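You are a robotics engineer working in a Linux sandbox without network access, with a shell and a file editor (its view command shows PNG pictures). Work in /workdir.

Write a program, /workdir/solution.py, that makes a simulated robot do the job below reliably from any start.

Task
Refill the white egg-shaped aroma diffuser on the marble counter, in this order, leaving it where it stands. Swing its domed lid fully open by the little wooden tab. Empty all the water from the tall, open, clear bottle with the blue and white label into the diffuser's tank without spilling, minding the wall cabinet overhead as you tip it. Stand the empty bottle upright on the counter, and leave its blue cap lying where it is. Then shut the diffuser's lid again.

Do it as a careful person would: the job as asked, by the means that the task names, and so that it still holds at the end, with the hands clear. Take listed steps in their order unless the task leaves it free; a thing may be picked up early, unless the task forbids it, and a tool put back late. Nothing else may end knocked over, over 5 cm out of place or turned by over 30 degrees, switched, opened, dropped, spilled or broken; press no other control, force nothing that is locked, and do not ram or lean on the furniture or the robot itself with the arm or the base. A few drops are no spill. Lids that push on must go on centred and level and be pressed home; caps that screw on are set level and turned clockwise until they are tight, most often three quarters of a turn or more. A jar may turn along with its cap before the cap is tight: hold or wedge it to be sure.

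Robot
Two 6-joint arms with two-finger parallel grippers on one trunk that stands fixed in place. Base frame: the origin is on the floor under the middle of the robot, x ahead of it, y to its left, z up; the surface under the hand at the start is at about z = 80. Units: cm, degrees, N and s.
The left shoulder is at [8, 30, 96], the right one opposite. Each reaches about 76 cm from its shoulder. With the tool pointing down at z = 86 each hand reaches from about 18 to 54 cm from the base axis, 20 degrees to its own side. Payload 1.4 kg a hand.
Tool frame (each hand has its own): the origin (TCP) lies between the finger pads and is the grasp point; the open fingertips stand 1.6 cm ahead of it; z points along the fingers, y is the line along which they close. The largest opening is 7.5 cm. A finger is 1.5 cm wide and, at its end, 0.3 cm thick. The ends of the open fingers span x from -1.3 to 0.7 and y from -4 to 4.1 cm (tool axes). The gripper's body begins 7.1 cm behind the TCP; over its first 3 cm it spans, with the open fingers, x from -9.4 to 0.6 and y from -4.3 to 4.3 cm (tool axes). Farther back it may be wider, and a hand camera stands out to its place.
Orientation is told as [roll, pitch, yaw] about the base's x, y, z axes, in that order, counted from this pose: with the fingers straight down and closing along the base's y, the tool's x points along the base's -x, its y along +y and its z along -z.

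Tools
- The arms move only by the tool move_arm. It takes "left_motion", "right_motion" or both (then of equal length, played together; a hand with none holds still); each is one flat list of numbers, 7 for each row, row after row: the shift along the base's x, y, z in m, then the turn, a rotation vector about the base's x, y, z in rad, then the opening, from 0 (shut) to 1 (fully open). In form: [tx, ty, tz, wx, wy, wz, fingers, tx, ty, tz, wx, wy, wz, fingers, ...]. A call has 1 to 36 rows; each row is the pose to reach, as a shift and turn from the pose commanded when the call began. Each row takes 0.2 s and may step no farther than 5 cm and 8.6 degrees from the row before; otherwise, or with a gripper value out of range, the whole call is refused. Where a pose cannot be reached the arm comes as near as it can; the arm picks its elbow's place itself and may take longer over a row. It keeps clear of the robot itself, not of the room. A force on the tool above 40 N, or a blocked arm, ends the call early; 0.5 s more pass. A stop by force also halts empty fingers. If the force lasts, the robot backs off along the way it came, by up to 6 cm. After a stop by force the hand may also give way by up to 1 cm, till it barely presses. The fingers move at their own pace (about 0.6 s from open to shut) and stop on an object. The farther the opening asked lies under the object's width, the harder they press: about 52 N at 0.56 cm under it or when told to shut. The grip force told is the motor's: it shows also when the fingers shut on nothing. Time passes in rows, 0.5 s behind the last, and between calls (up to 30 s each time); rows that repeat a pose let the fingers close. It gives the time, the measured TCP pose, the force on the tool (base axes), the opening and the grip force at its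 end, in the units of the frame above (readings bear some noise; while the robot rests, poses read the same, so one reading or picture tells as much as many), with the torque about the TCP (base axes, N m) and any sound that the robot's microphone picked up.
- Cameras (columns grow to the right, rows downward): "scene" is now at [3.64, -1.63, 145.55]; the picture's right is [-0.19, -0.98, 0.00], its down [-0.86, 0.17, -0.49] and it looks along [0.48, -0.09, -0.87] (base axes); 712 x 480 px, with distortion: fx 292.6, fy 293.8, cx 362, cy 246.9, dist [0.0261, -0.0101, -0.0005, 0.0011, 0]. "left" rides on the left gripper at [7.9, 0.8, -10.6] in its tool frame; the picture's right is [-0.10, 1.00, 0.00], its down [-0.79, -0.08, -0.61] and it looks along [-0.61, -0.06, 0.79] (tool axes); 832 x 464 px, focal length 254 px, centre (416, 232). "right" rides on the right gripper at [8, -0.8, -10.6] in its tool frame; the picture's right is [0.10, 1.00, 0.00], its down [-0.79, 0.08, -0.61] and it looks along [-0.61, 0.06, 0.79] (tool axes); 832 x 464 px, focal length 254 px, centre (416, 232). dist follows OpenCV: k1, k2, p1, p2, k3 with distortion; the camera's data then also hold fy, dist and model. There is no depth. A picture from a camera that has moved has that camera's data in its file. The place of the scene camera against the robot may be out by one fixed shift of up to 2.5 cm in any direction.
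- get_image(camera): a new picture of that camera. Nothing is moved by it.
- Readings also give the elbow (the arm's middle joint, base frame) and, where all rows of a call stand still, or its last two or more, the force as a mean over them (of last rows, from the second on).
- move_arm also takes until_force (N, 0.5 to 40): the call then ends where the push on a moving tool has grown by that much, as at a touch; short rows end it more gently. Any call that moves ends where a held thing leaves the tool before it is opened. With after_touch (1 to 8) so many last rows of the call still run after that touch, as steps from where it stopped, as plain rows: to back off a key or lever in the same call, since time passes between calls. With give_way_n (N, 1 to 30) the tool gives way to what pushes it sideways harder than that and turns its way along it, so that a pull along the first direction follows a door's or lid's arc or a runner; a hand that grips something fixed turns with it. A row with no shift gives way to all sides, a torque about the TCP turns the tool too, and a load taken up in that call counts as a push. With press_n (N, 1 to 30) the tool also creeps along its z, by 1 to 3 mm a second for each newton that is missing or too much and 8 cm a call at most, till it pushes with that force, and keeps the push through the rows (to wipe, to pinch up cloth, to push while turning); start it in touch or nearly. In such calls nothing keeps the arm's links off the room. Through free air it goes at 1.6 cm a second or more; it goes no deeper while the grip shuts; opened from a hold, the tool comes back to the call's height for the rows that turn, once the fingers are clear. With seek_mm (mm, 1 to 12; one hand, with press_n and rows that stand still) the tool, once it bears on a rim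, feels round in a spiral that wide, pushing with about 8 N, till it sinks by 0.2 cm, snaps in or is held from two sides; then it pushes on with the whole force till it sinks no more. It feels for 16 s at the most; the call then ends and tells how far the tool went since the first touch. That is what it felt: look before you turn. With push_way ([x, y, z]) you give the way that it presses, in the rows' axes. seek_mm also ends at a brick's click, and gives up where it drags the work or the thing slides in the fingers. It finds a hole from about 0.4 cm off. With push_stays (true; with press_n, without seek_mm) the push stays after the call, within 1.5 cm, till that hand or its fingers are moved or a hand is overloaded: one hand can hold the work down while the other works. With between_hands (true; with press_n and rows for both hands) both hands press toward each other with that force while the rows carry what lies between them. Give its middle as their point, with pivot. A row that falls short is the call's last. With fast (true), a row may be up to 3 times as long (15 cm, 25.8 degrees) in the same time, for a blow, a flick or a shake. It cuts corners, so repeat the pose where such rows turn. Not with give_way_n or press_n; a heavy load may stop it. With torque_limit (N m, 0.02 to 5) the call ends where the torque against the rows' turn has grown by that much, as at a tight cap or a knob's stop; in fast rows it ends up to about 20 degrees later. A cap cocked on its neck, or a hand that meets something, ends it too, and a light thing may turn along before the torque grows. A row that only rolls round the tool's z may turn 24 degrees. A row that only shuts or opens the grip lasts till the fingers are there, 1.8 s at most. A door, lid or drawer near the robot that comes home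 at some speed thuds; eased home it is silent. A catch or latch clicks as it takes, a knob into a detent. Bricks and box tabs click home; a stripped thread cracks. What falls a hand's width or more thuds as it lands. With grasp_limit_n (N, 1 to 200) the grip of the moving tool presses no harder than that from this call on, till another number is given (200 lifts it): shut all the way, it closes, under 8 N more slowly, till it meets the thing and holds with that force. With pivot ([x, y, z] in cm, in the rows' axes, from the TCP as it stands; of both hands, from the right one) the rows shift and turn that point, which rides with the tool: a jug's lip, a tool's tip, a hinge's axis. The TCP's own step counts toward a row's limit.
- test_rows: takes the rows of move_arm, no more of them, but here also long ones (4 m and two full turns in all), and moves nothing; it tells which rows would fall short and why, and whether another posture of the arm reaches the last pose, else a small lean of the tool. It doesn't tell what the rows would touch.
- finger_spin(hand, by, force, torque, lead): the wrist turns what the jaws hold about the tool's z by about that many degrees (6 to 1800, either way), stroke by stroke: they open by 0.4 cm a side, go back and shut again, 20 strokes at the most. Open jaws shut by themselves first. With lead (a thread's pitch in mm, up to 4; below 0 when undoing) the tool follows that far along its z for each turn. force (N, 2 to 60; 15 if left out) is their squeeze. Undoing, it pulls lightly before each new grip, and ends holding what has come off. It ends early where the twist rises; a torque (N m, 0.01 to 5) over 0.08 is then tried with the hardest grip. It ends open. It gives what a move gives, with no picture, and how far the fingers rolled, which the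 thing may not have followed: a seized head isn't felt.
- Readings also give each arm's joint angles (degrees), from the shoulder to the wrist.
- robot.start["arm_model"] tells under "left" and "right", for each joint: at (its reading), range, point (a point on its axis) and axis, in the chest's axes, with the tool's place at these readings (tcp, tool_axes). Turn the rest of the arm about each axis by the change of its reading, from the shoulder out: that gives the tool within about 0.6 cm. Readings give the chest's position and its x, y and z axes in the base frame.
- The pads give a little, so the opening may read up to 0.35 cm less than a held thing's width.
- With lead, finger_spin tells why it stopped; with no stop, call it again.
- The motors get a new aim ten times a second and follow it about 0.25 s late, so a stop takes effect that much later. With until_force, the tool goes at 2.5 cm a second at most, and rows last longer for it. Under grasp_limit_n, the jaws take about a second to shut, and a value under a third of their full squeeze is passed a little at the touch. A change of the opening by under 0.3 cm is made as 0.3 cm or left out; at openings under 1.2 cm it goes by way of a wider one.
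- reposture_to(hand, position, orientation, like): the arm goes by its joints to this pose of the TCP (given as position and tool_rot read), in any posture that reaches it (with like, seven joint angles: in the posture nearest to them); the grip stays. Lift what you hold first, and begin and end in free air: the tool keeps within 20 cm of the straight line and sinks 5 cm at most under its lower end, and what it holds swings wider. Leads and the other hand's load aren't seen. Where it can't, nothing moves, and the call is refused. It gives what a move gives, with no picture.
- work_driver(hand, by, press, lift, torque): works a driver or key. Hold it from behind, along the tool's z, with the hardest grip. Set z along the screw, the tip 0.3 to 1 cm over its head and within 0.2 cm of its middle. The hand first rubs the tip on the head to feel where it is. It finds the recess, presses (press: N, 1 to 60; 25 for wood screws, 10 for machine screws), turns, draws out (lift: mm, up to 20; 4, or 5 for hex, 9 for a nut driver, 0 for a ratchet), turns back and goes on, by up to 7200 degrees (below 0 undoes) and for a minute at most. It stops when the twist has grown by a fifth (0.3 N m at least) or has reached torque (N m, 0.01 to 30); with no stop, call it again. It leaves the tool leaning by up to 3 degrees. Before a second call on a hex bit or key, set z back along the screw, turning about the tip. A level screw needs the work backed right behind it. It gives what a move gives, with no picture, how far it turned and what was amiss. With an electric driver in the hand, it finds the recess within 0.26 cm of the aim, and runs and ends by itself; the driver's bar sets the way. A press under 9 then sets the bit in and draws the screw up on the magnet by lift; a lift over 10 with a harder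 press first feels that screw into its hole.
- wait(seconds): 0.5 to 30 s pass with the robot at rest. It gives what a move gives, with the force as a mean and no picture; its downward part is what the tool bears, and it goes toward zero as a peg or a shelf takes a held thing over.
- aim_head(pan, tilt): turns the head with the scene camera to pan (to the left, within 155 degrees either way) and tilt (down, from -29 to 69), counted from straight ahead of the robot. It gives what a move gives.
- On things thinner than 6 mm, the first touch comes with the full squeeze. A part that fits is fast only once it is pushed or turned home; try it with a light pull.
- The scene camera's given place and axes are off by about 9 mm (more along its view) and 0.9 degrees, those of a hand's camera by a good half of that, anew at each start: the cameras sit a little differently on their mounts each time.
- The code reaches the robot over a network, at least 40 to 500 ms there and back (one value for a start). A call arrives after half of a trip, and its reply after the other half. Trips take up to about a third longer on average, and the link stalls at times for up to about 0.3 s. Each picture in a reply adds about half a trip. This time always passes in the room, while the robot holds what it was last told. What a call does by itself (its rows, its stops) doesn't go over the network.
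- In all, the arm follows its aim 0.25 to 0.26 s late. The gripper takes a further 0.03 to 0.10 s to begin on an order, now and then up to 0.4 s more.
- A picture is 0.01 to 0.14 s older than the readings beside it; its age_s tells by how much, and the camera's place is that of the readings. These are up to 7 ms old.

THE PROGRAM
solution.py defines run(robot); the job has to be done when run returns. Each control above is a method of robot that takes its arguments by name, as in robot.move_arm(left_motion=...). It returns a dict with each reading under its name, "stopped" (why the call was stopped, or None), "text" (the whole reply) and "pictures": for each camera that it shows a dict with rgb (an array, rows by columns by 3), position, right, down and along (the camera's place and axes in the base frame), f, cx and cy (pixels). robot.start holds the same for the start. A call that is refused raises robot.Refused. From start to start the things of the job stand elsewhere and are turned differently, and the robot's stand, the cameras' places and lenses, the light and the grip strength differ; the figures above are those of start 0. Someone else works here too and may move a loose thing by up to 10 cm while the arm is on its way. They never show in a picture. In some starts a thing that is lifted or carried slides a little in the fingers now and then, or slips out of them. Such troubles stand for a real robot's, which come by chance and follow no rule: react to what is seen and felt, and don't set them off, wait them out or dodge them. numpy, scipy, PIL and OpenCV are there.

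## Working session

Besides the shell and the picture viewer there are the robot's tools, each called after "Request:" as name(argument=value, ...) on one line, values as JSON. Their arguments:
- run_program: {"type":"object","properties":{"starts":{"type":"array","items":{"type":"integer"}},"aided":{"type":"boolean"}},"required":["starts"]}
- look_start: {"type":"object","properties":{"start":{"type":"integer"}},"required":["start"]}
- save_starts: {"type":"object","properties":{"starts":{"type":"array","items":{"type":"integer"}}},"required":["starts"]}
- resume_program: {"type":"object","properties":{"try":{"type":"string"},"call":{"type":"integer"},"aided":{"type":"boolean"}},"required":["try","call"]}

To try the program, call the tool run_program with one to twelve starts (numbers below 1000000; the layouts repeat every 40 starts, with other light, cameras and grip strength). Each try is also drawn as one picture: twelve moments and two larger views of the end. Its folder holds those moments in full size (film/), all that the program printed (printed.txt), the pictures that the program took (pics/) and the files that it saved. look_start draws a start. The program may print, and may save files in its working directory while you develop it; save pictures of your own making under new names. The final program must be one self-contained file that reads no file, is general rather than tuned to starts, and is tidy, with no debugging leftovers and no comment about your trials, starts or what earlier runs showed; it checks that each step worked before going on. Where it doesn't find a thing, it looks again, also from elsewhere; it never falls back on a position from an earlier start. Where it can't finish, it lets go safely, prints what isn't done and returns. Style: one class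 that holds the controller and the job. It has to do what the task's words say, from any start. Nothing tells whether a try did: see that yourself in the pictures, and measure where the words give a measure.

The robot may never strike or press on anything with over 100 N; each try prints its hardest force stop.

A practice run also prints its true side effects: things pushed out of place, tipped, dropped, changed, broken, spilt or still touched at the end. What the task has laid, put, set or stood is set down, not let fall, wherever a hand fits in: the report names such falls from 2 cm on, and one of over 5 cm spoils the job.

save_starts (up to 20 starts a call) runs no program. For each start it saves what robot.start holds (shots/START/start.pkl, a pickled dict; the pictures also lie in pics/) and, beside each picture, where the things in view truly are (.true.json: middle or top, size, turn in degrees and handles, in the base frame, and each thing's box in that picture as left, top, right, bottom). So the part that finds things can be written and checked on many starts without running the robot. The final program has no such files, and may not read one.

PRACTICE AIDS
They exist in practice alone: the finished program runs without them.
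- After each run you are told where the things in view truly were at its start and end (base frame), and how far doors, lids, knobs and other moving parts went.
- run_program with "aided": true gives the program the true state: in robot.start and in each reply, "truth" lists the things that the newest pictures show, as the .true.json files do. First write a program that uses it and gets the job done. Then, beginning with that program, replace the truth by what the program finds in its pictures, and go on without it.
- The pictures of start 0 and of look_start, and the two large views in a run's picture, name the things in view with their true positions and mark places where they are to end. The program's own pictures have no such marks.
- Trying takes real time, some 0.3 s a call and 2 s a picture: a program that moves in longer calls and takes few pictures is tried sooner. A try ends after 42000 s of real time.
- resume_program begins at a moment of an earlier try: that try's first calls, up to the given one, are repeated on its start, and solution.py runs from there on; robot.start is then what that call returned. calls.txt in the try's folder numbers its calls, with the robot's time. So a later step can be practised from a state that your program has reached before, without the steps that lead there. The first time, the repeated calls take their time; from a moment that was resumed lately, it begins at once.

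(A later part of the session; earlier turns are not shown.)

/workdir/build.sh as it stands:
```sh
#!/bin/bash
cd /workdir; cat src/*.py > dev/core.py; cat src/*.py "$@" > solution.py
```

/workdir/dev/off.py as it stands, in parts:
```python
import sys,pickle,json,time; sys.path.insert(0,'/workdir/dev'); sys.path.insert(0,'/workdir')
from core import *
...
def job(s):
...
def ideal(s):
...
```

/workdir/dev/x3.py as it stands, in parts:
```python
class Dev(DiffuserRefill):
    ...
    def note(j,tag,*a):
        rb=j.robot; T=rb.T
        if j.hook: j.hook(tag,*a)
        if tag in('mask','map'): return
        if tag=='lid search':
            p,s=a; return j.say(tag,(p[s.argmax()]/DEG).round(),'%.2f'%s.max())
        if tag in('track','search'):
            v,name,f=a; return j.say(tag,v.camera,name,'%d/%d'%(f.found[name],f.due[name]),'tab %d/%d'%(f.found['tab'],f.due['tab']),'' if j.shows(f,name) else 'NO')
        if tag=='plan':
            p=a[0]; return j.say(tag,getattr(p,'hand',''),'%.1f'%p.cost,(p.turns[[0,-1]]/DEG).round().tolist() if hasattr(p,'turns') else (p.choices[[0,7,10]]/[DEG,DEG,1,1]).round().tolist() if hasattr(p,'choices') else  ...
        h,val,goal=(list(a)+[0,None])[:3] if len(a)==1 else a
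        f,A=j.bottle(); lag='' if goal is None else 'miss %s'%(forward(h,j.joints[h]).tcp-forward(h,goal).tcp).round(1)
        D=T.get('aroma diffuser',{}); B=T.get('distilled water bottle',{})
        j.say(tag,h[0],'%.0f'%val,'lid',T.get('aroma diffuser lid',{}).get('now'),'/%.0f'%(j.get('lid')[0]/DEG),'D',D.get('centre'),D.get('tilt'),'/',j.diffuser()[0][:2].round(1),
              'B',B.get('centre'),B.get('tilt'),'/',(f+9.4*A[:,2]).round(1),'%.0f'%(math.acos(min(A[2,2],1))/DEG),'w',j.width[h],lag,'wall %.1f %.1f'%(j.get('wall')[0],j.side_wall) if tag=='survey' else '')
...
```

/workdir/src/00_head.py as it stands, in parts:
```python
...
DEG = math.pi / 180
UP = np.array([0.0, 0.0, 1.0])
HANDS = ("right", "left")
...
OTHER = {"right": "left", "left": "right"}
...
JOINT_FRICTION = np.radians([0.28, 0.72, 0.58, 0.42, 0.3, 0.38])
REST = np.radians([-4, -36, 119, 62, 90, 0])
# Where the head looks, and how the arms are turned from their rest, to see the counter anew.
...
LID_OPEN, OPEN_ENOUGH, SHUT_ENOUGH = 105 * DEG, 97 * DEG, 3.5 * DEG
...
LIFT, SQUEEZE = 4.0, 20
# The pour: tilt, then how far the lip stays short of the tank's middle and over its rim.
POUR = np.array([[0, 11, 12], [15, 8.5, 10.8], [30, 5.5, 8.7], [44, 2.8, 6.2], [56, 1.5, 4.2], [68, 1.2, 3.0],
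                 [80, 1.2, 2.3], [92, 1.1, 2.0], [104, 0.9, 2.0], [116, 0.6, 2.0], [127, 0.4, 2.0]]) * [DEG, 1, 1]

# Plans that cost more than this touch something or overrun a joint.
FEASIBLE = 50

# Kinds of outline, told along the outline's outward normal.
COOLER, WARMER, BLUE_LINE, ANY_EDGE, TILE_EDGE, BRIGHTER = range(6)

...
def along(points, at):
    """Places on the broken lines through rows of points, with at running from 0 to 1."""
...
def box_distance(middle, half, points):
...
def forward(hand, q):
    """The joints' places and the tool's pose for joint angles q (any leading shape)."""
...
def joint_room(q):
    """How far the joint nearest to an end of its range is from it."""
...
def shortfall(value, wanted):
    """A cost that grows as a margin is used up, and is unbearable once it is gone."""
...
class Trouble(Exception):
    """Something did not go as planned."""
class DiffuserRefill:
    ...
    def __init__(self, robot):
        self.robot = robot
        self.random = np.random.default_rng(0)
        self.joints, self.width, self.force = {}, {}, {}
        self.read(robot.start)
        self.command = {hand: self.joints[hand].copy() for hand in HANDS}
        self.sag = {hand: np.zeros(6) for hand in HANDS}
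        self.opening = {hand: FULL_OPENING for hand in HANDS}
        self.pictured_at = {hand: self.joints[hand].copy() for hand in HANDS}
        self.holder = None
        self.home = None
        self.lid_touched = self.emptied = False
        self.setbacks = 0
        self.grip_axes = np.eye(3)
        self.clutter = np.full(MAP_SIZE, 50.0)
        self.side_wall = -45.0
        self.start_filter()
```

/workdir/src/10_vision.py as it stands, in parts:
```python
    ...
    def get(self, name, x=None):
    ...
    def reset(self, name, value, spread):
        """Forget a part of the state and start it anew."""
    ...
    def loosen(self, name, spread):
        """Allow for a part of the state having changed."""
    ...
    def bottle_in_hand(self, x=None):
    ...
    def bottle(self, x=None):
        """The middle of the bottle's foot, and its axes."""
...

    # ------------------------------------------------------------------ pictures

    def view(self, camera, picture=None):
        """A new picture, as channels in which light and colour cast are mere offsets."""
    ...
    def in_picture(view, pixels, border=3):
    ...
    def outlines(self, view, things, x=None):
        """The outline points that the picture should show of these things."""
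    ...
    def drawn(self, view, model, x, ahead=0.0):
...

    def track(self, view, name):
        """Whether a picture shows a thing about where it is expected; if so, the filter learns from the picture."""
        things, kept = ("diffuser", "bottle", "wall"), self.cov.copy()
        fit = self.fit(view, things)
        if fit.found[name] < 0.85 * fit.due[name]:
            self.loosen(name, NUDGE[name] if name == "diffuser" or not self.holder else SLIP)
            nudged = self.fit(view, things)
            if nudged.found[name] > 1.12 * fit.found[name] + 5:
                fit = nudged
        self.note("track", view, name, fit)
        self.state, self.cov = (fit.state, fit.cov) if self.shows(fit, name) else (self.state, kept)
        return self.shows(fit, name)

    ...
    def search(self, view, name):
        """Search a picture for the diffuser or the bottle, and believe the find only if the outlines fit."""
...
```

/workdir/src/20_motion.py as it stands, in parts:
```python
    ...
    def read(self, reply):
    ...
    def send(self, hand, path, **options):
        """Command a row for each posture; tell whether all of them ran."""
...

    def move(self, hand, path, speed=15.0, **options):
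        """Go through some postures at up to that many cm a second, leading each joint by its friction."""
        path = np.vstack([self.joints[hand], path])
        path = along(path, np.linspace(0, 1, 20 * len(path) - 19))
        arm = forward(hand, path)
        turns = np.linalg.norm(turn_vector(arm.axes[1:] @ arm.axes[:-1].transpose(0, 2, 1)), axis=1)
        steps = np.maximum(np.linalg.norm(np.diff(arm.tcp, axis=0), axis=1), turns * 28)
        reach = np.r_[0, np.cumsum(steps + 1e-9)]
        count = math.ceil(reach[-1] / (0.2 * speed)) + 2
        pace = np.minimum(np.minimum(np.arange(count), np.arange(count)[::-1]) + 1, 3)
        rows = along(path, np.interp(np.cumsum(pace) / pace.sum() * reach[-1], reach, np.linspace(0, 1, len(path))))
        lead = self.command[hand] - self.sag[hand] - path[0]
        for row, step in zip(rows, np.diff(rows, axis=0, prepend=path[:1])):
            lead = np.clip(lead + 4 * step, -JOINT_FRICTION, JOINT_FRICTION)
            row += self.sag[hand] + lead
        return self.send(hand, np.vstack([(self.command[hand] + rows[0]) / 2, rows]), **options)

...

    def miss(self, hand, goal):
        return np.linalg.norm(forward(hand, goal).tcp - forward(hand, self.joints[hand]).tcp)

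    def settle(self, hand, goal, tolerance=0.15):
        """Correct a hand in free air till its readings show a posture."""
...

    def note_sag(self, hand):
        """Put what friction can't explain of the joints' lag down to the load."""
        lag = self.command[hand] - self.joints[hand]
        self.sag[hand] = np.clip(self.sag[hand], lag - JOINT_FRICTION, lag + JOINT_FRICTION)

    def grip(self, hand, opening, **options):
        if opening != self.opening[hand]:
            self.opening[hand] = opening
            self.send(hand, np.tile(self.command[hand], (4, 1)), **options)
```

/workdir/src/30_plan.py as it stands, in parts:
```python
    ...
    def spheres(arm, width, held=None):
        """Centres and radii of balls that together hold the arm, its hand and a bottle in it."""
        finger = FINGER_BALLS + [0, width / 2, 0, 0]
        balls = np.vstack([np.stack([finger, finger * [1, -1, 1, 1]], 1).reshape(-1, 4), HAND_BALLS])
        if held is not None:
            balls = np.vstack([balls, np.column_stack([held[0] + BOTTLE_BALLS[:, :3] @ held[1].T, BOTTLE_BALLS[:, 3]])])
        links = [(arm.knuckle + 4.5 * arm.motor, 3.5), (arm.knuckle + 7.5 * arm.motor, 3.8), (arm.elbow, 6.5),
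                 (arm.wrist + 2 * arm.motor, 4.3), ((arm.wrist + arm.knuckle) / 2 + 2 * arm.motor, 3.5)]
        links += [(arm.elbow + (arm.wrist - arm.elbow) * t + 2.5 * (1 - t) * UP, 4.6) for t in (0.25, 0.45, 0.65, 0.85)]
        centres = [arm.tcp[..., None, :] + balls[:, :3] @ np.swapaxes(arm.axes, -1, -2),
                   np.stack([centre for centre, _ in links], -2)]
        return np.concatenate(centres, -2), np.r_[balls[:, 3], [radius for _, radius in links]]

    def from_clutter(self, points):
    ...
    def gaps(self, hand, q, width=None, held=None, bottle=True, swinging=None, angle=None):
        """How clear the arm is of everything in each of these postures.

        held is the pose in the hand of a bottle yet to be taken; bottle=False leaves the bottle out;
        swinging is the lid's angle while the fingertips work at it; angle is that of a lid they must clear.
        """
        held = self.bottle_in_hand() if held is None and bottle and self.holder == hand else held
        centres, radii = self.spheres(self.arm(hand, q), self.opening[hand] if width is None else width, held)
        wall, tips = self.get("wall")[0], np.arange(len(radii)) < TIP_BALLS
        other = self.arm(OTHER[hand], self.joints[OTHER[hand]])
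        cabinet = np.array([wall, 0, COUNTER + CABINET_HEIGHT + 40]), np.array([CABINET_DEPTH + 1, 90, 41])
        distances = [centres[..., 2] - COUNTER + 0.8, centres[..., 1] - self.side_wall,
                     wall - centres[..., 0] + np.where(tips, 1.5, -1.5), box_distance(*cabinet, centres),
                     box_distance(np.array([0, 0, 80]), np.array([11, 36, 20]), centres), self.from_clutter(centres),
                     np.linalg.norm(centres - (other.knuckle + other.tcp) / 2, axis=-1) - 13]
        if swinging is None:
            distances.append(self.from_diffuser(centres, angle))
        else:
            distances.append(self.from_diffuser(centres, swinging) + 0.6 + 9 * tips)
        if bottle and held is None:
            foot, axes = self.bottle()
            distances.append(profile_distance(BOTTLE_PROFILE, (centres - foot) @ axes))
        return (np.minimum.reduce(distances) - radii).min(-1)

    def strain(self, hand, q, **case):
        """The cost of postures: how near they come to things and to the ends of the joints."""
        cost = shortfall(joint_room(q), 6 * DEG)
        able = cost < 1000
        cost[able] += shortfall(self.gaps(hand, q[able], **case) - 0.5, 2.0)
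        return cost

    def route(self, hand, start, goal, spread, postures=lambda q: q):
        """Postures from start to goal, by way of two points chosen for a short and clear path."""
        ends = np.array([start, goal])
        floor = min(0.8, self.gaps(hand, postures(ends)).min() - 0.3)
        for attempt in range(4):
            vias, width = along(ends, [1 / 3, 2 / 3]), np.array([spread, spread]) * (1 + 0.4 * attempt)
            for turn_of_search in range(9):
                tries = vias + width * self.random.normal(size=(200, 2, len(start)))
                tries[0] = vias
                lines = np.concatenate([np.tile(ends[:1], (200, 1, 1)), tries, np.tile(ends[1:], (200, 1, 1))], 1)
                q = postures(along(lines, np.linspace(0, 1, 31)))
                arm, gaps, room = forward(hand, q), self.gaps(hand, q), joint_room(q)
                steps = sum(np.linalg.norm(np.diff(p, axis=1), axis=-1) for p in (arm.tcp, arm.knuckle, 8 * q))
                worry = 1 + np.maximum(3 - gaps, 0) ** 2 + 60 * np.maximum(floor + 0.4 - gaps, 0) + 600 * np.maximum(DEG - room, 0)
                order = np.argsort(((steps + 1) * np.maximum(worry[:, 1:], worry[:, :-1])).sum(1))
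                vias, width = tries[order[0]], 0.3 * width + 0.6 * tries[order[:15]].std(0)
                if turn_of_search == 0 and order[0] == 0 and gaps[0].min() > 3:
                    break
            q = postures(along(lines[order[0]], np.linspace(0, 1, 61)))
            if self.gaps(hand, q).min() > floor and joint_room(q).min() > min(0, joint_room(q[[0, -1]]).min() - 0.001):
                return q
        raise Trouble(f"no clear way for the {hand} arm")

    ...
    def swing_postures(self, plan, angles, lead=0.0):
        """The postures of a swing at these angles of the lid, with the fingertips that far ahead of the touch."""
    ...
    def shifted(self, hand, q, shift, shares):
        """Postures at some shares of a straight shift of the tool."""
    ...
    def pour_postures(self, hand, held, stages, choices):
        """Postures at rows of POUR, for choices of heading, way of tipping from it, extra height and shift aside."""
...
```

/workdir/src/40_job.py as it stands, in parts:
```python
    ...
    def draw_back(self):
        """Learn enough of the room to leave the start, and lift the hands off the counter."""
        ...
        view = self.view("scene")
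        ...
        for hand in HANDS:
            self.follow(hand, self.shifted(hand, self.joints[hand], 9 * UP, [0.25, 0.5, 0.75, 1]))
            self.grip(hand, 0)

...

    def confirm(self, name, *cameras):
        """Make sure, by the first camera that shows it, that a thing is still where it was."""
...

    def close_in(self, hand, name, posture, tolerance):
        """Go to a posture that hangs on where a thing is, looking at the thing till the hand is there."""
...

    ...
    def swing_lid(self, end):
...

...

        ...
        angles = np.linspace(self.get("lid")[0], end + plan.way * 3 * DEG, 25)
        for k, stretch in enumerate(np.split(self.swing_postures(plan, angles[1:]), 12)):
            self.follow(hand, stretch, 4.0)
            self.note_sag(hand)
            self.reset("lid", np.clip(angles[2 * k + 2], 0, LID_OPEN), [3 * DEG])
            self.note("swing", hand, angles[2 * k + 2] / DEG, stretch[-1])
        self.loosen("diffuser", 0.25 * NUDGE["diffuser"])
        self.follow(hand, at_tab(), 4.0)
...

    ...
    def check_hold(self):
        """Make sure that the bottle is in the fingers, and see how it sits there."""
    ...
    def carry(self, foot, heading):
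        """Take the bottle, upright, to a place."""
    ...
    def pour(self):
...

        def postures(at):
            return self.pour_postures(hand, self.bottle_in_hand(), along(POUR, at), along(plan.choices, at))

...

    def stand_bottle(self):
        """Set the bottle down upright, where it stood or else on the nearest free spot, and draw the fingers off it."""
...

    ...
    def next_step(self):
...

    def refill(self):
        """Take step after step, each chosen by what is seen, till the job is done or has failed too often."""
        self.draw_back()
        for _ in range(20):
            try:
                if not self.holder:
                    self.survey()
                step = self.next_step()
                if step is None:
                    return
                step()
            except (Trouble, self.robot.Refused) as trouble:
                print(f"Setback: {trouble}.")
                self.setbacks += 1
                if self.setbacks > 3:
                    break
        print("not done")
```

View /workdir/start0/pics/000_scene.png

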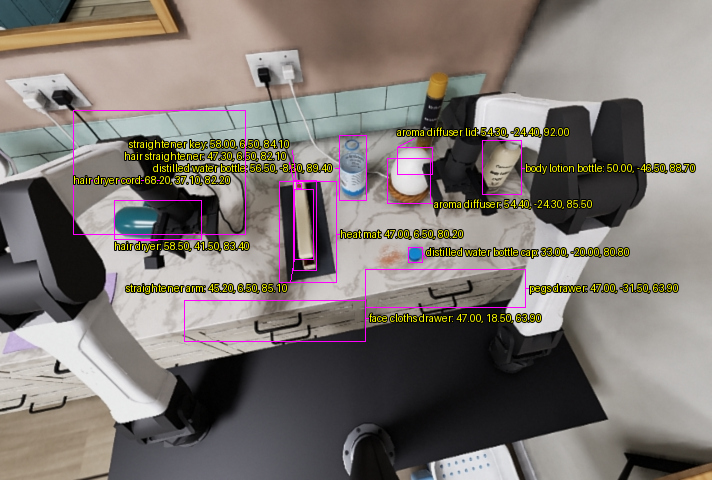

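```bash
cd /workdir && df -h . | tail -1 && cp -r src /tmp/src_bak && cat > /tmp/ed.py <<'EOF'
def sub(path, old, new):
    s=open('/workdir/src/'+path).read()
    assert s.count(old)==1, (path, s.count(old), old[:70])
    open('/workdir/src/'+path,'w').write(s.replace(old,new))
H,V,M,P,J='00_head.py','10_vision.py','20_motion.py','30_plan.py','40_job.py'
def cut(path, a, b, new):
    s=open('/workdir/src/'+path).read()
    assert s.count(a)==1,(s.count(a),a); i=s.index(a); k=s.index(b,i) if b else len(s)
    open('/workdir/src/'+path,'w').write(s[:i]+new+s[k:])
EOF
cp /tmp/ed.py dev/ed.py; cat > /tmp/e1.py <<'EOF'
import sys; sys.path.insert(0,'/workdir/dev')
from ed import *
sub(H,'''REST = np.radians''','''# The trunk's platform and shoulders as boxes (middle, half size), alike to the left and right.
TRUNK = np.array([[[0, 0, 80], [17.0, 43, 6.5]], [[0, 30, 80], [11.5, 4.5, 21]]])
REST = np.radians''')
cut(H,'# The pour: tilt','# Plans that cost','''# The pour: tilt, then how far the lip stays short of the tank's middle and over its rim.
POUR = np.array([[0, 11, 12], [15, 8.5, 10.8], [30, 5.5, 8.7], [44, 2.8, 6.2], [56, 1.6, 4.2], [68, 1.3, 3.0],
                 [80, 1.3, 2.3], [92, 1.3, 2.0], [104, 1.2, 2.0], [116, 0.8, 2.0], [127, 0.4, 2.0]]) * [DEG, 1, 1]
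# The tilts at which the aim is checked while no water runs yet, and then the tilt row by row:
# in one brisk sweep, as a thin stream splashes.
DRY_TILTS = np.radians([44, 68])
WET_TILTS = np.radians(np.r_[69, 71, np.linspace(73.5, 104, 12), np.linspace(106, 127, 15)])

''')
sub(H,'''        self.setbacks = 0
''','''        self.setbacks = 0
        self.stops = {hand: [] for hand in HANDS}
''')
cut(M,'        rows = along(path, np.interp','    def miss(','''        return self.lead(hand, along(path, np.interp(np.cumsum(pace) / pace.sum() * reach[-1], reach, np.linspace(0, 1, len(path)))))

''')
cut(M,'    def move(self','        path = np.vstack([self.joints[hand], path])','''    def lead(self, hand, postures):
        """Go through some postures, one a row, leading each joint by its sag and its friction."""
        lead, rows = self.command[hand] - self.sag[hand] - self.joints[hand], []
        for posture, step in zip(postures, np.diff(postures, axis=0, prepend=self.joints[hand][None])):
            lead = np.clip(lead + 4 * step, -JOINT_FRICTION, JOINT_FRICTION)
            rows.append(posture + self.sag[hand] + lead)
        if not self.send(hand, np.array([(self.command[hand] + rows[0]) / 2] + rows)):
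            self.stops[hand].append(self.joints[hand].copy())
            self.sag[hand] = np.zeros(6)
            raise Trouble(f"the {hand} arm was stopped on its way")

    def follow(self, hand, path, speed=15.0):
        """Go through some postures at up to that many cm a second."""
''')
sub(M,'        return self.lead(hand, along','        self.lead(hand, along')
cut(M,'    def note_sag','    def grip(','''    def note_sag(self, hand, moved=0.0):
        """Put what friction can't explain of the joints' lag down to the load; joints that have just moved feel all of it."""
        lag = self.command[hand] - self.joints[hand]
        stuck = np.clip(self.sag[hand], lag - JOINT_FRICTION, lag + JOINT_FRICTION)
        self.sag[hand] = np.where(np.abs(moved) > 0.2 * DEG, lag - np.sign(moved) * JOINT_FRICTION, stuck)

    def push(self, hand, path, tries):
        """Follow a short path against a resistance, pushing harder as long as the hand stays behind."""
        for _ in range(tries):
            before = self.joints[hand]
            self.follow(hand, path, 4.0)
            self.note_sag(hand, self.joints[hand] - before)
            path = path[-1:]
            self.note("push", hand, 0, path[0])
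            if self.miss(hand, path[0]) < 0.6:
                return

''')
sub(P,'(arm.wrist + 2 * arm.motor, 4.3)','(arm.wrist + 1.2 * arm.motor, 5.1)')
sub(P,'''                     box_distance(np.array([0, 0, 80]), np.array([11, 36, 20]), centres), self.from_clutter(centres),
''','''                     *(box_distance(*box, np.abs(centres)) for box in TRUNK), self.from_clutter(centres),
''')
sub(P,'''    def strain(self, hand, q, **case):
        """The cost of postures: how near they come to things and to the ends of the joints."""
        cost = shortfall(joint_room(q), 6 * DEG)
''','''    def wariness(self, hand, q):
        """A cost for coming near the postures in which the arm has been stopped."""
        return sum(12 * np.exp(-(((q - stop) / (15 * DEG)) ** 2).sum(-1)) for stop in self.stops[hand])

    def strain(self, hand, q, **case):
        """The cost of postures: how near they come to things and to the ends of the joints."""
        cost = shortfall(joint_room(q), 6 * DEG) + self.wariness(hand, q)
''')
sub(P,'''                worry = 1 + np.maximum(3 - gaps, 0) ** 2 + 60 * np.maximum(floor + 0.4 - gaps, 0) + 600 * np.maximum(DEG - room, 0)
''','''                worry = (1 + np.maximum(3 - gaps, 0) ** 2 + 60 * np.maximum(floor + 0.4 - gaps, 0)
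                         + 600 * np.maximum(DEG - room, 0) + self.wariness(hand, q))
''')
sub(J,'''            self.follow(hand, self.shifted(hand, self.joints[hand], 9 * UP, [0.25, 0.5, 0.75, 1]))
''','''            arm = forward(hand, self.joints[hand])
            self.follow(hand, self.joints[hand] - [0, 9 / np.linalg.norm(arm.tcp - arm.shoulder), 0, 0, 0, 0])
''')
cut(J,'        for k, stretch in enumerate','        self.loosen("diffuser", 0.25','''        for k, stretch in enumerate(np.split(self.swing_postures(plan, angles[1:]), 12)):
            self.push(hand, stretch, 5 if k < 11 else 1)
            self.reset("lid", np.clip(angles[2 * k + 2], 0, LID_OPEN), [3 * DEG])
        self.sag[hand] = np.zeros(6)
''')
cut(J,'        def postures(at):','    def stand_bottle','''        def postures(tilts):
            at = np.interp(tilts, POUR[:, 0], np.linspace(0, 1, len(POUR)))
            return self.pour_postures(hand, self.bottle_in_hand(), along(POUR, at), along(plan.choices, at))

        arm, reached = self.arm(hand, postures([0])[0]), 0.0
        self.carry(arm.tcp + arm.axes @ self.bottle_in_hand()[0], plan.choices[0, 0])
        self.confirm("diffuser", hand, "scene", OTHER[hand])
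        try:
            for tilt in DRY_TILTS:
                self.follow(hand, postures(np.linspace(reached, tilt, 11)[1:]), 6.0)
                reached = tilt
                self.check_hold()
                self.confirm("diffuser", "scene", OTHER[hand], hand, needed=False)
                self.settle(hand, postures([tilt])[0], 0.4)
                self.note("pour", hand, tilt / DEG, postures([tilt])[0])
            self.note_sag(hand)
            self.lead(hand, postures(WET_TILTS))
            self.read(self.robot.wait(seconds=3))
            self.note("pour", hand, 127, postures(WET_TILTS)[-1])
            self.check_hold()
            self.emptied = self.bottle_tilt() > DRAINED
        finally:
            if self.holder:
                self.follow(hand, postures(np.linspace(self.bottle_tilt(), 0, 41)), 9.0)

''')
sub(H,'''WET_TILTS = np.radians(np.r_[69, 71, np.linspace(73.5, 104, 12), np.linspace(106, 127, 15)])
''','''WET_TILTS = np.radians(np.r_[69, 71, np.linspace(73.5, 104, 12), np.linspace(106, 127, 15)])
DRAINED = 122 * DEG
''')
sub(V,'''    # ------------------------------------------------------------------ pictures
''','''    def bottle_tilt(self):
        return math.acos(min(self.bottle()[1][2, 2], 1))

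    # ------------------------------------------------------------------ pictures
''')
sub(V,'''    def track(self, view, name):''','''    def hides(self, view, name):
        """Whether too little of a thing could show in a picture to tell if it is there."""
        model = self.outlines(view, (name,))
        return (self.in_picture(view, self.drawn(view, model, self.state)) & (model.kind != ANY_EDGE)).sum() < 40

    def track(self, view, name):''')
cut(J,'    def confirm(','    def close_in','''    def confirm(self, name, *cameras, needed=True):
        """Make sure, by the first camera that shows it, that a thing is still where it was.

        Unless a sight of it is needed, a thing that is hidden from all of them passes too.
        """
        place, views = getattr(self, name)()[0], []
        for camera in cameras:
            views.append(self.view(camera))
            if self.track(views[-1], name):
                if np.linalg.norm(getattr(self, name)()[0] - place) < 2:
                    return
                break
        else:
            if not needed and all(self.hides(view, name) for view in views):
                return
            any(self.search(view, name) for view in views + [self.view("scene")])
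        raise Trouble(f"the {name} is not where it was")

''')
cut(J,'    def refill(self):','','''    def refill(self):
        """Take step after step, each chosen by what is seen, till the job is done or has failed too often."""
        self.attempt(self.draw_back)
        for _ in range(MOST_STEPS):
            if self.holder or self.attempt(self.survey):
                step = self.next_step()
                if step is None:
                    print("The diffuser is refilled and shut, and the bottle stands on the counter.")
                    return
                self.attempt(step)
        self.give_up()

    def attempt(self, step, *arguments):
        try:
            step(*arguments)
            return True
        except (Trouble, self.robot.Refused) as trouble:
            print(f"Setback: {trouble}.")
            self.note("setback", trouble)
            self.setbacks += 1
            return False

    def give_up(self):
        """Put down what is held, clear the hands away and tell what is left to do."""
        for _ in range(2):
            if self.holder:
                self.attempt(self.stand_bottle)
        for hand in HANDS:
            if hand != self.holder:
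                self.attempt(self.withdraw, hand)
        undone = {"the bottle is not emptied": not self.emptied, "the bottle is not set down": self.holder,
                  "the lid is not shut": self.get("lid")[0] > SHUT_ENOUGH}
        print("Not done: " + (", ".join(text for text, open_still in undone.items() if open_still) or "the last check") + ".")
''')
sub(H,'''FEASIBLE = 50
''','''FEASIBLE = 50
MOST_STEPS = 12
''')
EOF
python3 /tmp/e1.py && sed -i "s/        if tag in('mask','map'): return/        if tag in('mask','map'): return\n        if tag=='setback': return j.say('SETBACK',a[0])/" dev/x3.py && ./build.sh dev/x_common.py dev/x3.py && cat > dev/d1.py <<'EOF'
from off import *
for s in range(40):
    j,T=ideal(s); j0,st=job(s); j.joints=j0.joints; out=''
    for h in HANDS:
        arm=forward(h,j.joints[h]); q=j.joints[h]-np.outer(np.linspace(0,1,10),[0,9/np.linalg.norm(arm.tcp-arm.shoulder),0,0,0,0])
        g=j.gaps(h,q)
        if g.min()<2.5: out+=' %s %s'%(h,g.round(1))
    if out: print(s,out)
EOF
python3 dev/d1.py
```

```text
/dev/vda        252G  1.8G   80G   3% /
0  right [1.5 2.4 3.5 4.2 5.3 6.4 6.6 6.7 7.1 7.5]
1  left [0.1 0.6 1.  1.5 1.7 2.3 3.1 4.  5.  6. ]
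3  right [1.3 1.2 1.2 1.2 1.2 1.3 1.3 1.4 1.8 2.4]
4  left [2.5 3.6 4.7 5.9 7.1 7.6 8.  8.4 8.9 9.5]
5  left [2.4 3.5 4.7 5.8 7.  7.6 8.  8.4 8.9 9.5]
6  right [1.6 1.6 1.6 1.6 1.6 1.6 1.7 1.8 2.  2.6]
7  right [1.2 1.1 1.1 1.1 1.1 1.2 1.2 1.3 1.7 2.3]
8  right [1.4 1.4 1.4 1.4 1.4 1.5 1.5 1.6 1.9 2.5]
9  right [1.4 1.8 2.1 2.5 2.9 3.3 3.7 4.1 3.6 2.6] left [-0.   0.4  0.9  1.3  1.6  2.2  3.   3.9  4.8  5.8]
11  right [1.4 1.4 1.3 1.3 1.4 1.4 1.4 1.5 1.8 2.4]
13  left [2.5 3.6 4.7 5.9 7.  7.5 7.9 8.3 8.8 9.4]
14  right [1.7 1.7 1.7 1.7 1.7 1.7 1.8 1.9 2.1 2.7]
16  left [1.4 1.9 2.4 2.8 3.2 3.6 4.1 4.9 5.7 6.6]
17  right [1.7 1.6 1.6 1.7 1.8 1.9 2.2 2.7 3.6 4.6]
19  right [1.5 1.5 1.5 1.5 1.5 1.5 1.6 1.7 2.  2.5]
21  right [1.7 1.7 1.6 1.6 1.7 1.7 1.7 1.8 2.1 2.6]
22  left [2.5 3.5 4.7 5.9 7.  7.7 8.1 8.5 9.  9.6]
23  right [1.4 1.3 1.3 1.3 1.3 1.4 1.4 1.5 1.8 2.4]
24  left [1.5 2.  2.5 2.9 3.3 3.6 4.2 4.9 5.7 6.6]
25  right [1.2 1.2 1.2 1.2 1.2 1.2 1.3 1.4 1.7 2.3]
26  right [1.2 1.2 1.2 1.2 1.2 1.2 1.3 1.4 1.7 2.3]
28  right [1.3 1.2 1.2 1.2 1.2 1.3 1.3 1.4 1.8 2.4] left [2.5 3.6 4.7 5.8 6.3 6.7 7.  6.9 6.8 6.8]
29  right [1.4 1.4 1.4 1.4 1.4 1.4 1.5 1.6 1.9 2.5]
31  right [1.3 1.3 1.3 1.3 1.3 1.3 1.3 1.4 1.7 2.4]
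33  right [1.4 1.3 1.3 1.3 1.3 1.4 1.4 1.5 1.8 2.4]
34  left [2.5 3.6 4.7 5.9 7.1 7.6 8.1 8.5 8.9 9.5]
35  right [1.2 1.2 1.2 1.2 1.2 1.2 1.3 1.4 1.7 2.4]
36  left [2.4 3.5 4.7 5.8 7.  7.5 8.  8.4 8.8 9.4]
37  right [1.7 1.6 1.6 1.6 1.7 1.7 1.7 1.8 2.1 2.6]
38  right [1.2 1.2 1.2 1.2 1.2 1.3 1.3 1.4 1.7 2.4]
39  right [1.7 1.9 1.9 1.9 2.  2.1 2.4 2.9 3.7 4.7]
```

Request:
run_program(starts=[22,9,26,33], aided=true)

```text
start 22: the program ran to its end; ended at 291 s after 143 calls; force stops 0; side effects: none; picture: runs/021_start22/film.png
truly, at the start (base frame, cm): aroma diffuser lid middle [64.9, -13.1, 92.0], turned to -0.0 degrees (shut 0.0, open 105.0); distilled water bottle middle [38.0, -12.4, 89.4], turned -95.0 degrees; aroma diffuser middle [65.0, -13.1, 85.5], turned -105.0 degrees; distilled water bottle cap middle [33.0, -20.0, 80.8], turned 90.0 degrees; body lotion bottle middle [50.0, -46.5, 88.7], turned -100.0 degrees; hair dryer middle [58.5, 41.5, 83.4], turned -99.0 degrees; straightener arm middle [45.2, 6.5, 85.1], turned to 9.0 degrees (shut 0.0, open 9.0); pegs drawer middle [47.0, -31.5, 63.9], slid to 0.0 (shut 0.0, open 39.0); heat mat middle [47.0, 6.5, 80.2], turned -90.0 degrees; hair straightener middle [47.3, 6.5, 82.1], turned -90.0 degrees; aroma diffuser key middle [58.8, -11.5, 82.0], slid to -0.0 (shut 0.0, open 0.3); face cloths drawer middle [47.0, 18.5, 63.9], slid to 0.0 (shut 0.0, open 39.0); make-up brush middle [64.8, -46.7, 87.4], turned -169.0 degrees; hair dryer cord middle [68.2, 37.1, 82.2]; straightener key middle [58.0, 6.5, 84.1], slid to -0.0 (shut 0.0, open 0.3); hair spray can middle [70.0, -33.5, 89.8], turned -95.0 degrees
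truly, at the end (base frame, cm): aroma diffuser lid middle [65.0, -13.1, 92.0], turned to -0.0 degrees (shut 0.0, open 105.0); distilled water bottle middle [38.4, -12.5, 89.4], turned 164.0 degrees; aroma diffuser middle [65.1, -13.1, 85.5], turned -104.0 degrees; dressing counter top [34.0, 68.5, 80.0], turned -90.0 degrees; distilled water bottle cap middle [33.0, -20.0, 80.8], turned 90.0 degrees; body lotion bottle pump middle [49.2, -46.4, 99.7], slid to -0.0 (shut 0.0, open 1.4); body lotion bottle middle [50.0, -46.5, 88.7], turned -100.0 degrees; straightener arm middle [45.2, 6.5, 85.1], turned to 9.0 degrees (shut 0.0, open 9.0); hair dryer middle [58.5, 41.5, 83.4], turned -99.0 degrees; heat mat middle [47.0, 6.5, 80.2], turned -90.0 degrees; hair straightener middle [47.3, 6.5, 82.1], turned -90.0 degrees; hair towel middle [35.2, 63.3, 80.3], its own corners [[27.3, 73.6, 80.3], [26.7, 53.9, 80.3], [42.5, 53.2, 80.3], [43.2, 72.8, 80.3]], 100% lying open; hair dryer switch middle [60.7, 45.6, 85.1], turned to -0.0 degrees (shut 0.0, open 50.0); make-up brush middle [66.0, -42.7, 88.4], turned 85.0 degrees; make-up brush middle [64.8, -46.7, 87.4], turned -169.0 degrees; hair spray can cap middle [70.0, -33.5, 100.0], turned -95.0 degrees
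truly, parts that move: aroma diffuser lid turns from 0 (shut) to 105 (open) degrees: -0 at the start, -0 to 105 on the way, -0 at the end; straightener arm turns from 0 (shut) to 9 (open) degrees: 9 at the start, 9 to 9 on the way, 9 at the end; pegs drawer slides from 0 (shut) to 390 (open) mm: 0 at the start, 0 to 0 on the way, 0 at the end; aroma diffuser key slides from 0 (shut) to 3 (open) mm: -0 at the start, -0 to -0 on the way, -0 at the end; face cloths drawer slides from 0 (shut) to 390 (open) mm: 0 at the start, 0 to 0 on the way, 0 at the end; straightener key slides from 0 (shut) to 3 (open) mm: -0 at the start, -0 to -0 on the way, -0 at the end; body lotion bottle pump slides from 0 (shut) to 14 (open) mm: -0 at the start, -0 to -0 on the way, -0 at the end; hair dryer switch turns from 0 (shut) to 50 (open) degrees: -0 at the start, -0 to -0 on the way, -0 at the end
The diffuser is refilled and shut, and the bottle stands on the counter.

start 9: the program ran to its end; ended at 343 s after 171 calls; force stops 0; side effects: none; picture: runs/021_start9/film.png
truly, at the start (base frame, cm): aroma diffuser lid middle [58.0, -16.4, 92.0], turned to -0.0 degrees (shut 0.0, open 105.0); distilled water bottle middle [42.2, -25.5, 89.4], turned 107.0 degrees; aroma diffuser middle [58.1, -16.4, 85.5], turned -68.0 degrees; aroma diffuser key middle [52.1, -18.8, 82.0], slid to -0.0 (shut 0.0, open 0.3); hair dryer middle [53.5, 36.5, 83.4], turned -99.0 degrees; hair spray can middle [65.0, -38.5, 89.8], turned -95.0 degrees; make-up brush middle [61.0, -47.7, 88.4], turned 85.0 degrees; body lotion bottle middle [45.0, -51.5, 88.7], turned -100.0 degrees; distilled water bottle cap middle [28.0, -25.0, 80.8], turned 90.0 degrees; brush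 pot middle [61.0, -50.5, 84.8], turned 90.0 degrees; make-up brush middle [59.8, -51.7, 87.4], turned -169.0 degrees; hair dryer cord middle [63.2, 32.1, 82.2]; make-up brush middle [62.4, -51.1, 87.4], turned -35.0 degrees; pegs drawer middle [42.0, -36.5, 63.9], slid to 0.0 (shut 0.0, open 39.0); straightener arm middle [40.2, 1.5, 85.1], turned to 9.0 degrees (shut 0.0, open 9.0); face cloths drawer middle [42.0, 13.5, 63.9], slid to 0.0 (shut 0.0, open 39.0)
truly, at the end (base frame, cm): aroma diffuser lid middle [58.6, -16.6, 92.0], turned to -0.0 degrees (shut 0.0, open 105.0); distilled water bottle middle [42.4, -26.4, 89.4], turned 103.0 degrees; aroma diffuser middle [58.7, -16.6, 85.5], turned -81.0 degrees; distilled water bottle cap middle [28.0, -25.0, 80.8], turned 90.0 degrees; body lotion bottle pump middle [44.2, -51.4, 99.7], slid to -0.0 (shut 0.0, open 1.4); hair dryer middle [53.5, 36.5, 83.4], turned -99.0 degrees; body lotion bottle middle [45.0, -51.5, 88.7], turned -100.0 degrees; hair towel middle [30.2, 58.3, 80.3], its own corners [[22.3, 68.6, 80.3], [21.7, 48.9, 80.3], [37.5, 48.2, 80.3], [38.2, 67.8, 80.3]], 100% lying open; hair dryer switch middle [55.7, 40.6, 85.1], turned to -0.0 degrees (shut 0.0, open 50.0); aroma diffuser key middle [52.4, -17.6, 82.0], slid to -0.0 (shut 0.0, open 0.3); straightener arm middle [40.2, 1.5, 85.1], turned to 9.0 degrees (shut 0.0, open 9.0); hair spray can cap middle [65.0, -38.5, 100.0], turned -95.0 degrees; make-up brush middle [61.0, -47.7, 88.4], turned 85.0 degrees; hair straightener middle [42.3, 1.5, 82.1], turned -90.0 degrees; heat mat middle [42.0, 1.5, 80.2], turned -90.0 degrees; make-up brush middle [59.8, -51.7, 87.4], turned -169.0 degrees
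truly, parts that move: aroma diffuser lid turns from 0 (shut) to 105 (open) degrees: -0 at the start, -0 to 105 on the way, -0 at the end; aroma diffuser key slides from 0 (shut) to 3 (open) mm: -0 at the start, -0 to -0 on the way, -0 at the end; pegs drawer slides from 0 (shut) to 390 (open) mm: 0 at the start, 0 to 0 on the way, 0 at the end; straightener arm turns from 0 (shut) to 9 (open) degrees: 9 at the start, 9 to 9 on the way, 9 at the end; face cloths drawer slides from 0 (shut) to 390 (open) mm: 0 at the start, 0 to 0 on the way, 0 at the end; straightener key slides from 0 (shut) to 3 (open) mm: -0 at the start, -0 to -0 on the way, -0 at the end; body lotion bottle pump slides from 0 (shut) to 14 (open) mm: -0 at the start, -0 to -0 on the way, -0 at the end; hair dryer switch turns from 0 (shut) to 50 (open) degrees: -0 at the start, -0 to -0 on the way, -0 at the end
The diffuser is refilled and shut, and the bottle stands on the counter.

start 26: the program ran to its end; ended at 375 s after 174 calls; force stops 0; side effects: none; picture: runs/021_start26/film.png
truly, at the start (base frame, cm): aroma diffuser lid middle [48.2, -16.5, 92.0], turned to -0.0 degrees (shut 0.0, open 105.0); distilled water bottle middle [45.7, -3.6, 89.4], turned -115.0 degrees; aroma diffuser middle [48.3, -16.5, 85.5], turned -80.0 degrees; body lotion bottle middle [45.0, -41.5, 88.7], turned -100.0 degrees; aroma diffuser key middle [42.0, -17.6, 82.0], slid to -0.0 (shut 0.0, open 0.3); body lotion bottle pump middle [44.2, -41.4, 99.7], slid to -0.0 (shut 0.0, open 1.4); straightener arm middle [40.2, 11.5, 85.1], turned to 9.0 degrees (shut 0.0, open 9.0); hair straightener middle [42.3, 11.5, 82.1], turned -90.0 degrees; heat mat middle [42.0, 11.5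, 80.2], turned -90.0 degrees; distilled water bottle cap middle [28.0, -15.0, 80.8], turned 90.0 degrees; hair dryer middle [53.5, 46.5, 83.4], turned -99.0 degrees; make-up brush middle [59.8, -41.7, 87.4], turned -169.0 degrees; straightener key middle [53.0, 11.5, 84.1], slid to -0.0 (shut 0.0, open 0.3); brush pot middle [61.0, -40.5, 84.8], turned 90.0 degrees; pegs drawer middle [42.0, -26.5, 63.9], slid to 0.0 (shut 0.0, open 39.0); hair spray can middle [65.0, -28.5, 89.8], turned -95.0 degrees
truly, at the end (base frame, cm): aroma diffuser lid middle [48.5, -16.8, 92.0], turned to -0.0 degrees (shut 0.0, open 105.0); distilled water bottle middle [46.2, -3.3, 89.4], turned -115.0 degrees; aroma diffuser middle [48.6, -16.8, 85.5], turned -75.0 degrees; body lotion bottle pump middle [44.2, -41.4, 99.7], slid to -0.0 (shut 0.0, open 1.4); body lotion bottle middle [45.0, -41.5, 88.7], turned -100.0 degrees; distilled water bottle cap middle [28.0, -15.0, 80.8], turned 90.0 degrees; aroma diffuser key middle [42.4, -18.4, 82.0], slid to -0.0 (shut 0.0, open 0.3); straightener arm middle [40.2, 11.5, 85.1], turned to 9.0 degrees (shut 0.0, open 9.0); hair straightener middle [42.3, 11.5, 82.1], turned -90.0 degrees; heat mat middle [42.0, 11.5, 80.2], turned -90.0 degrees; hair dryer middle [53.5, 46.5, 83.4], turned -99.0 degrees; make-up brush middle [59.8, -41.7, 87.4], turned -169.0 degrees; make-up brush middle [61.0, -37.7, 88.4], turned 85.0 degrees; hair spray can cap middle [65.0, -28.5, 100.0], turned -95.0 degrees; straightener key middle [53.0, 11.5, 84.1], slid to -0.0 (shut 0.0, open 0.3); hair dryer switch middle [55.7, 50.6, 85.1], turned to -0.0 degrees (shut 0.0, open 50.0)
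truly, parts that move: aroma diffuser lid turns from 0 (shut) to 105 (open) degrees: -0 at the start, -0 to 105 on the way, -0 at the end; aroma diffuser key slides from 0 (shut) to 3 (open) mm: -0 at the start, -0 to -0 on the way, -0 at the end; body lotion bottle pump slides from 0 (shut) to 14 (open) mm: -0 at the start, -0 to -0 on the way, -0 at the end; straightener arm turns from 0 (shut) to 9 (open) degrees: 9 at the start, 9 to 9 on the way, 9 at the end; straightener key slides from 0 (shut) to 3 (open) mm: -0 at the start, -0 to -0 on the way, -0 at the end; pegs drawer slides from 0 (shut) to 390 (open) mm: 0 at the start, 0 to 0 on the way, 0 at the end; face cloths drawer slides from 0 (shut) to 390 (open) mm: 0 at the start, 0 to 0 on the way, 0 at the end; hair dryer switch turns from 0 (shut) to 50 (open) degrees: -0 at the start, -0 to -0 on the way, -0 at the end
The diffuser is refilled and shut, and the bottle stands on the counter.

start 33: the program ran to its end; ended at 307 s after 143 calls; force stops 0; side effects: spilled 8 ml or g; something was spilt; picture: runs/021_start33/film.png
truly, at the start (base frame, cm): aroma diffuser lid middle [63.5, -10.2, 92.0], turned to -0.0 degrees (shut 0.0, open 105.0); distilled water bottle middle [39.6, -14.1, 89.4], turned -131.0 degrees; aroma diffuser middle [63.4, -10.2, 85.5], turned 103.0 degrees; body lotion bottle middle [45.0, -41.5, 88.7], turned -100.0 degrees; body lotion bottle pump middle [44.2, -41.4, 99.7], slid to -0.0 (shut 0.0, open 1.4); straightener arm middle [40.2, 11.5, 85.1], turned to 9.0 degrees (shut 0.0, open 9.0); hair straightener middle [42.3, 11.5, 82.1], turned -90.0 degrees; distilled water bottle cap middle [28.0, -15.0, 80.8], turned 90.0 degrees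; heat mat middle [42.0, 11.5, 80.2], turned -90.0 degrees; hair dryer middle [53.5, 46.5, 83.4], turned -99.0 degrees; make-up brush middle [59.8, -41.7, 87.4], turned -169.0 degrees; straightener key middle [53.0, 11.5, 84.1], slid to -0.0 (shut 0.0, open 0.3); brush pot middle [61.0, -40.5, 84.8], turned 90.0 degrees; pegs drawer middle [42.0, -26.5, 63.9], slid to 0.0 (shut 0.0, open 39.0); hair spray can middle [65.0, -28.5, 89.8], turned -95.0 degrees; face cloths drawer middle [42.0, 23.5, 63.9], slid to 0.0 (shut 0.0, open 39.0)
truly, at the end (base frame, cm): aroma diffuser lid middle [63.2, -9.9, 92.0], turned to -0.0 degrees (shut 0.0, open 105.0); distilled water bottle middle [40.0, -13.2, 89.4], turned -132.0 degrees; aroma diffuser middle [63.1, -9.9, 85.5], turned 107.0 degrees; body lotion bottle pump middle [44.2, -41.4, 99.7], slid to -0.0 (shut 0.0, open 1.4); body lotion bottle middle [45.0, -41.5, 88.7], turned -100.0 degrees; distilled water bottle cap middle [28.0, -15.0, 80.8], turned 90.0 degrees; straightener arm middle [40.2, 11.5, 85.1], turned to 9.0 degrees (shut 0.0, open 9.0); hair straightener middle [42.3, 11.5, 82.1], turned -90.0 degrees; heat mat middle [42.0, 11.5, 80.2], turned -90.0 degrees; hair dryer middle [53.5, 46.5, 83.4], turned -99.0 degrees; make-up brush middle [59.8, -41.7, 87.4], turned -169.0 degrees; make-up brush middle [61.0, -37.7, 88.4], turned 85.0 degrees; straightener key middle [53.0, 11.5, 84.1], slid to -0.0 (shut 0.0, open 0.3); hair spray can cap middle [65.0, -28.5, 100.0], turned -95.0 degrees; hair dryer switch middle [55.7, 50.6, 85.1], turned to -0.0 degrees (shut 0.0, open 50.0); brush pot middle [61.0, -40.5, 84.8], turned 90.0 degrees
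truly, parts that move: aroma diffuser lid turns from 0 (shut) to 105 (open) degrees: -0 at the start, -0 to 105 on the way, -0 at the end; body lotion bottle pump slides from 0 (shut) to 14 (open) mm: -0 at the start, -0 to -0 on the way, -0 at the end; straightener arm turns from 0 (shut) to 9 (open) degrees: 9 at the start, 9 to 9 on the way, 9 at the end; straightener key slides from 0 (shut) to 3 (open) mm: -0 at the start, -0 to -0 on the way, -0 at the end; pegs drawer slides from 0 (shut) to 390 (open) mm: 0 at the start, 0 to 0 on the way, 0 at the end; face cloths drawer slides from 0 (shut) to 390 (open) mm: 0 at the start, 0 to 0 on the way, 0 at the end; hair dryer switch turns from 0 (shut) to 50 (open) degrees: -0 at the start, -0 to -0 on the way, -0 at the end; aroma diffuser key slides from 0 (shut) to 3 (open) mm: -0 at the start, -0 to -0 on the way, -0 at the end
The diffuser is refilled and shut, and the bottle stands on the counter.
```

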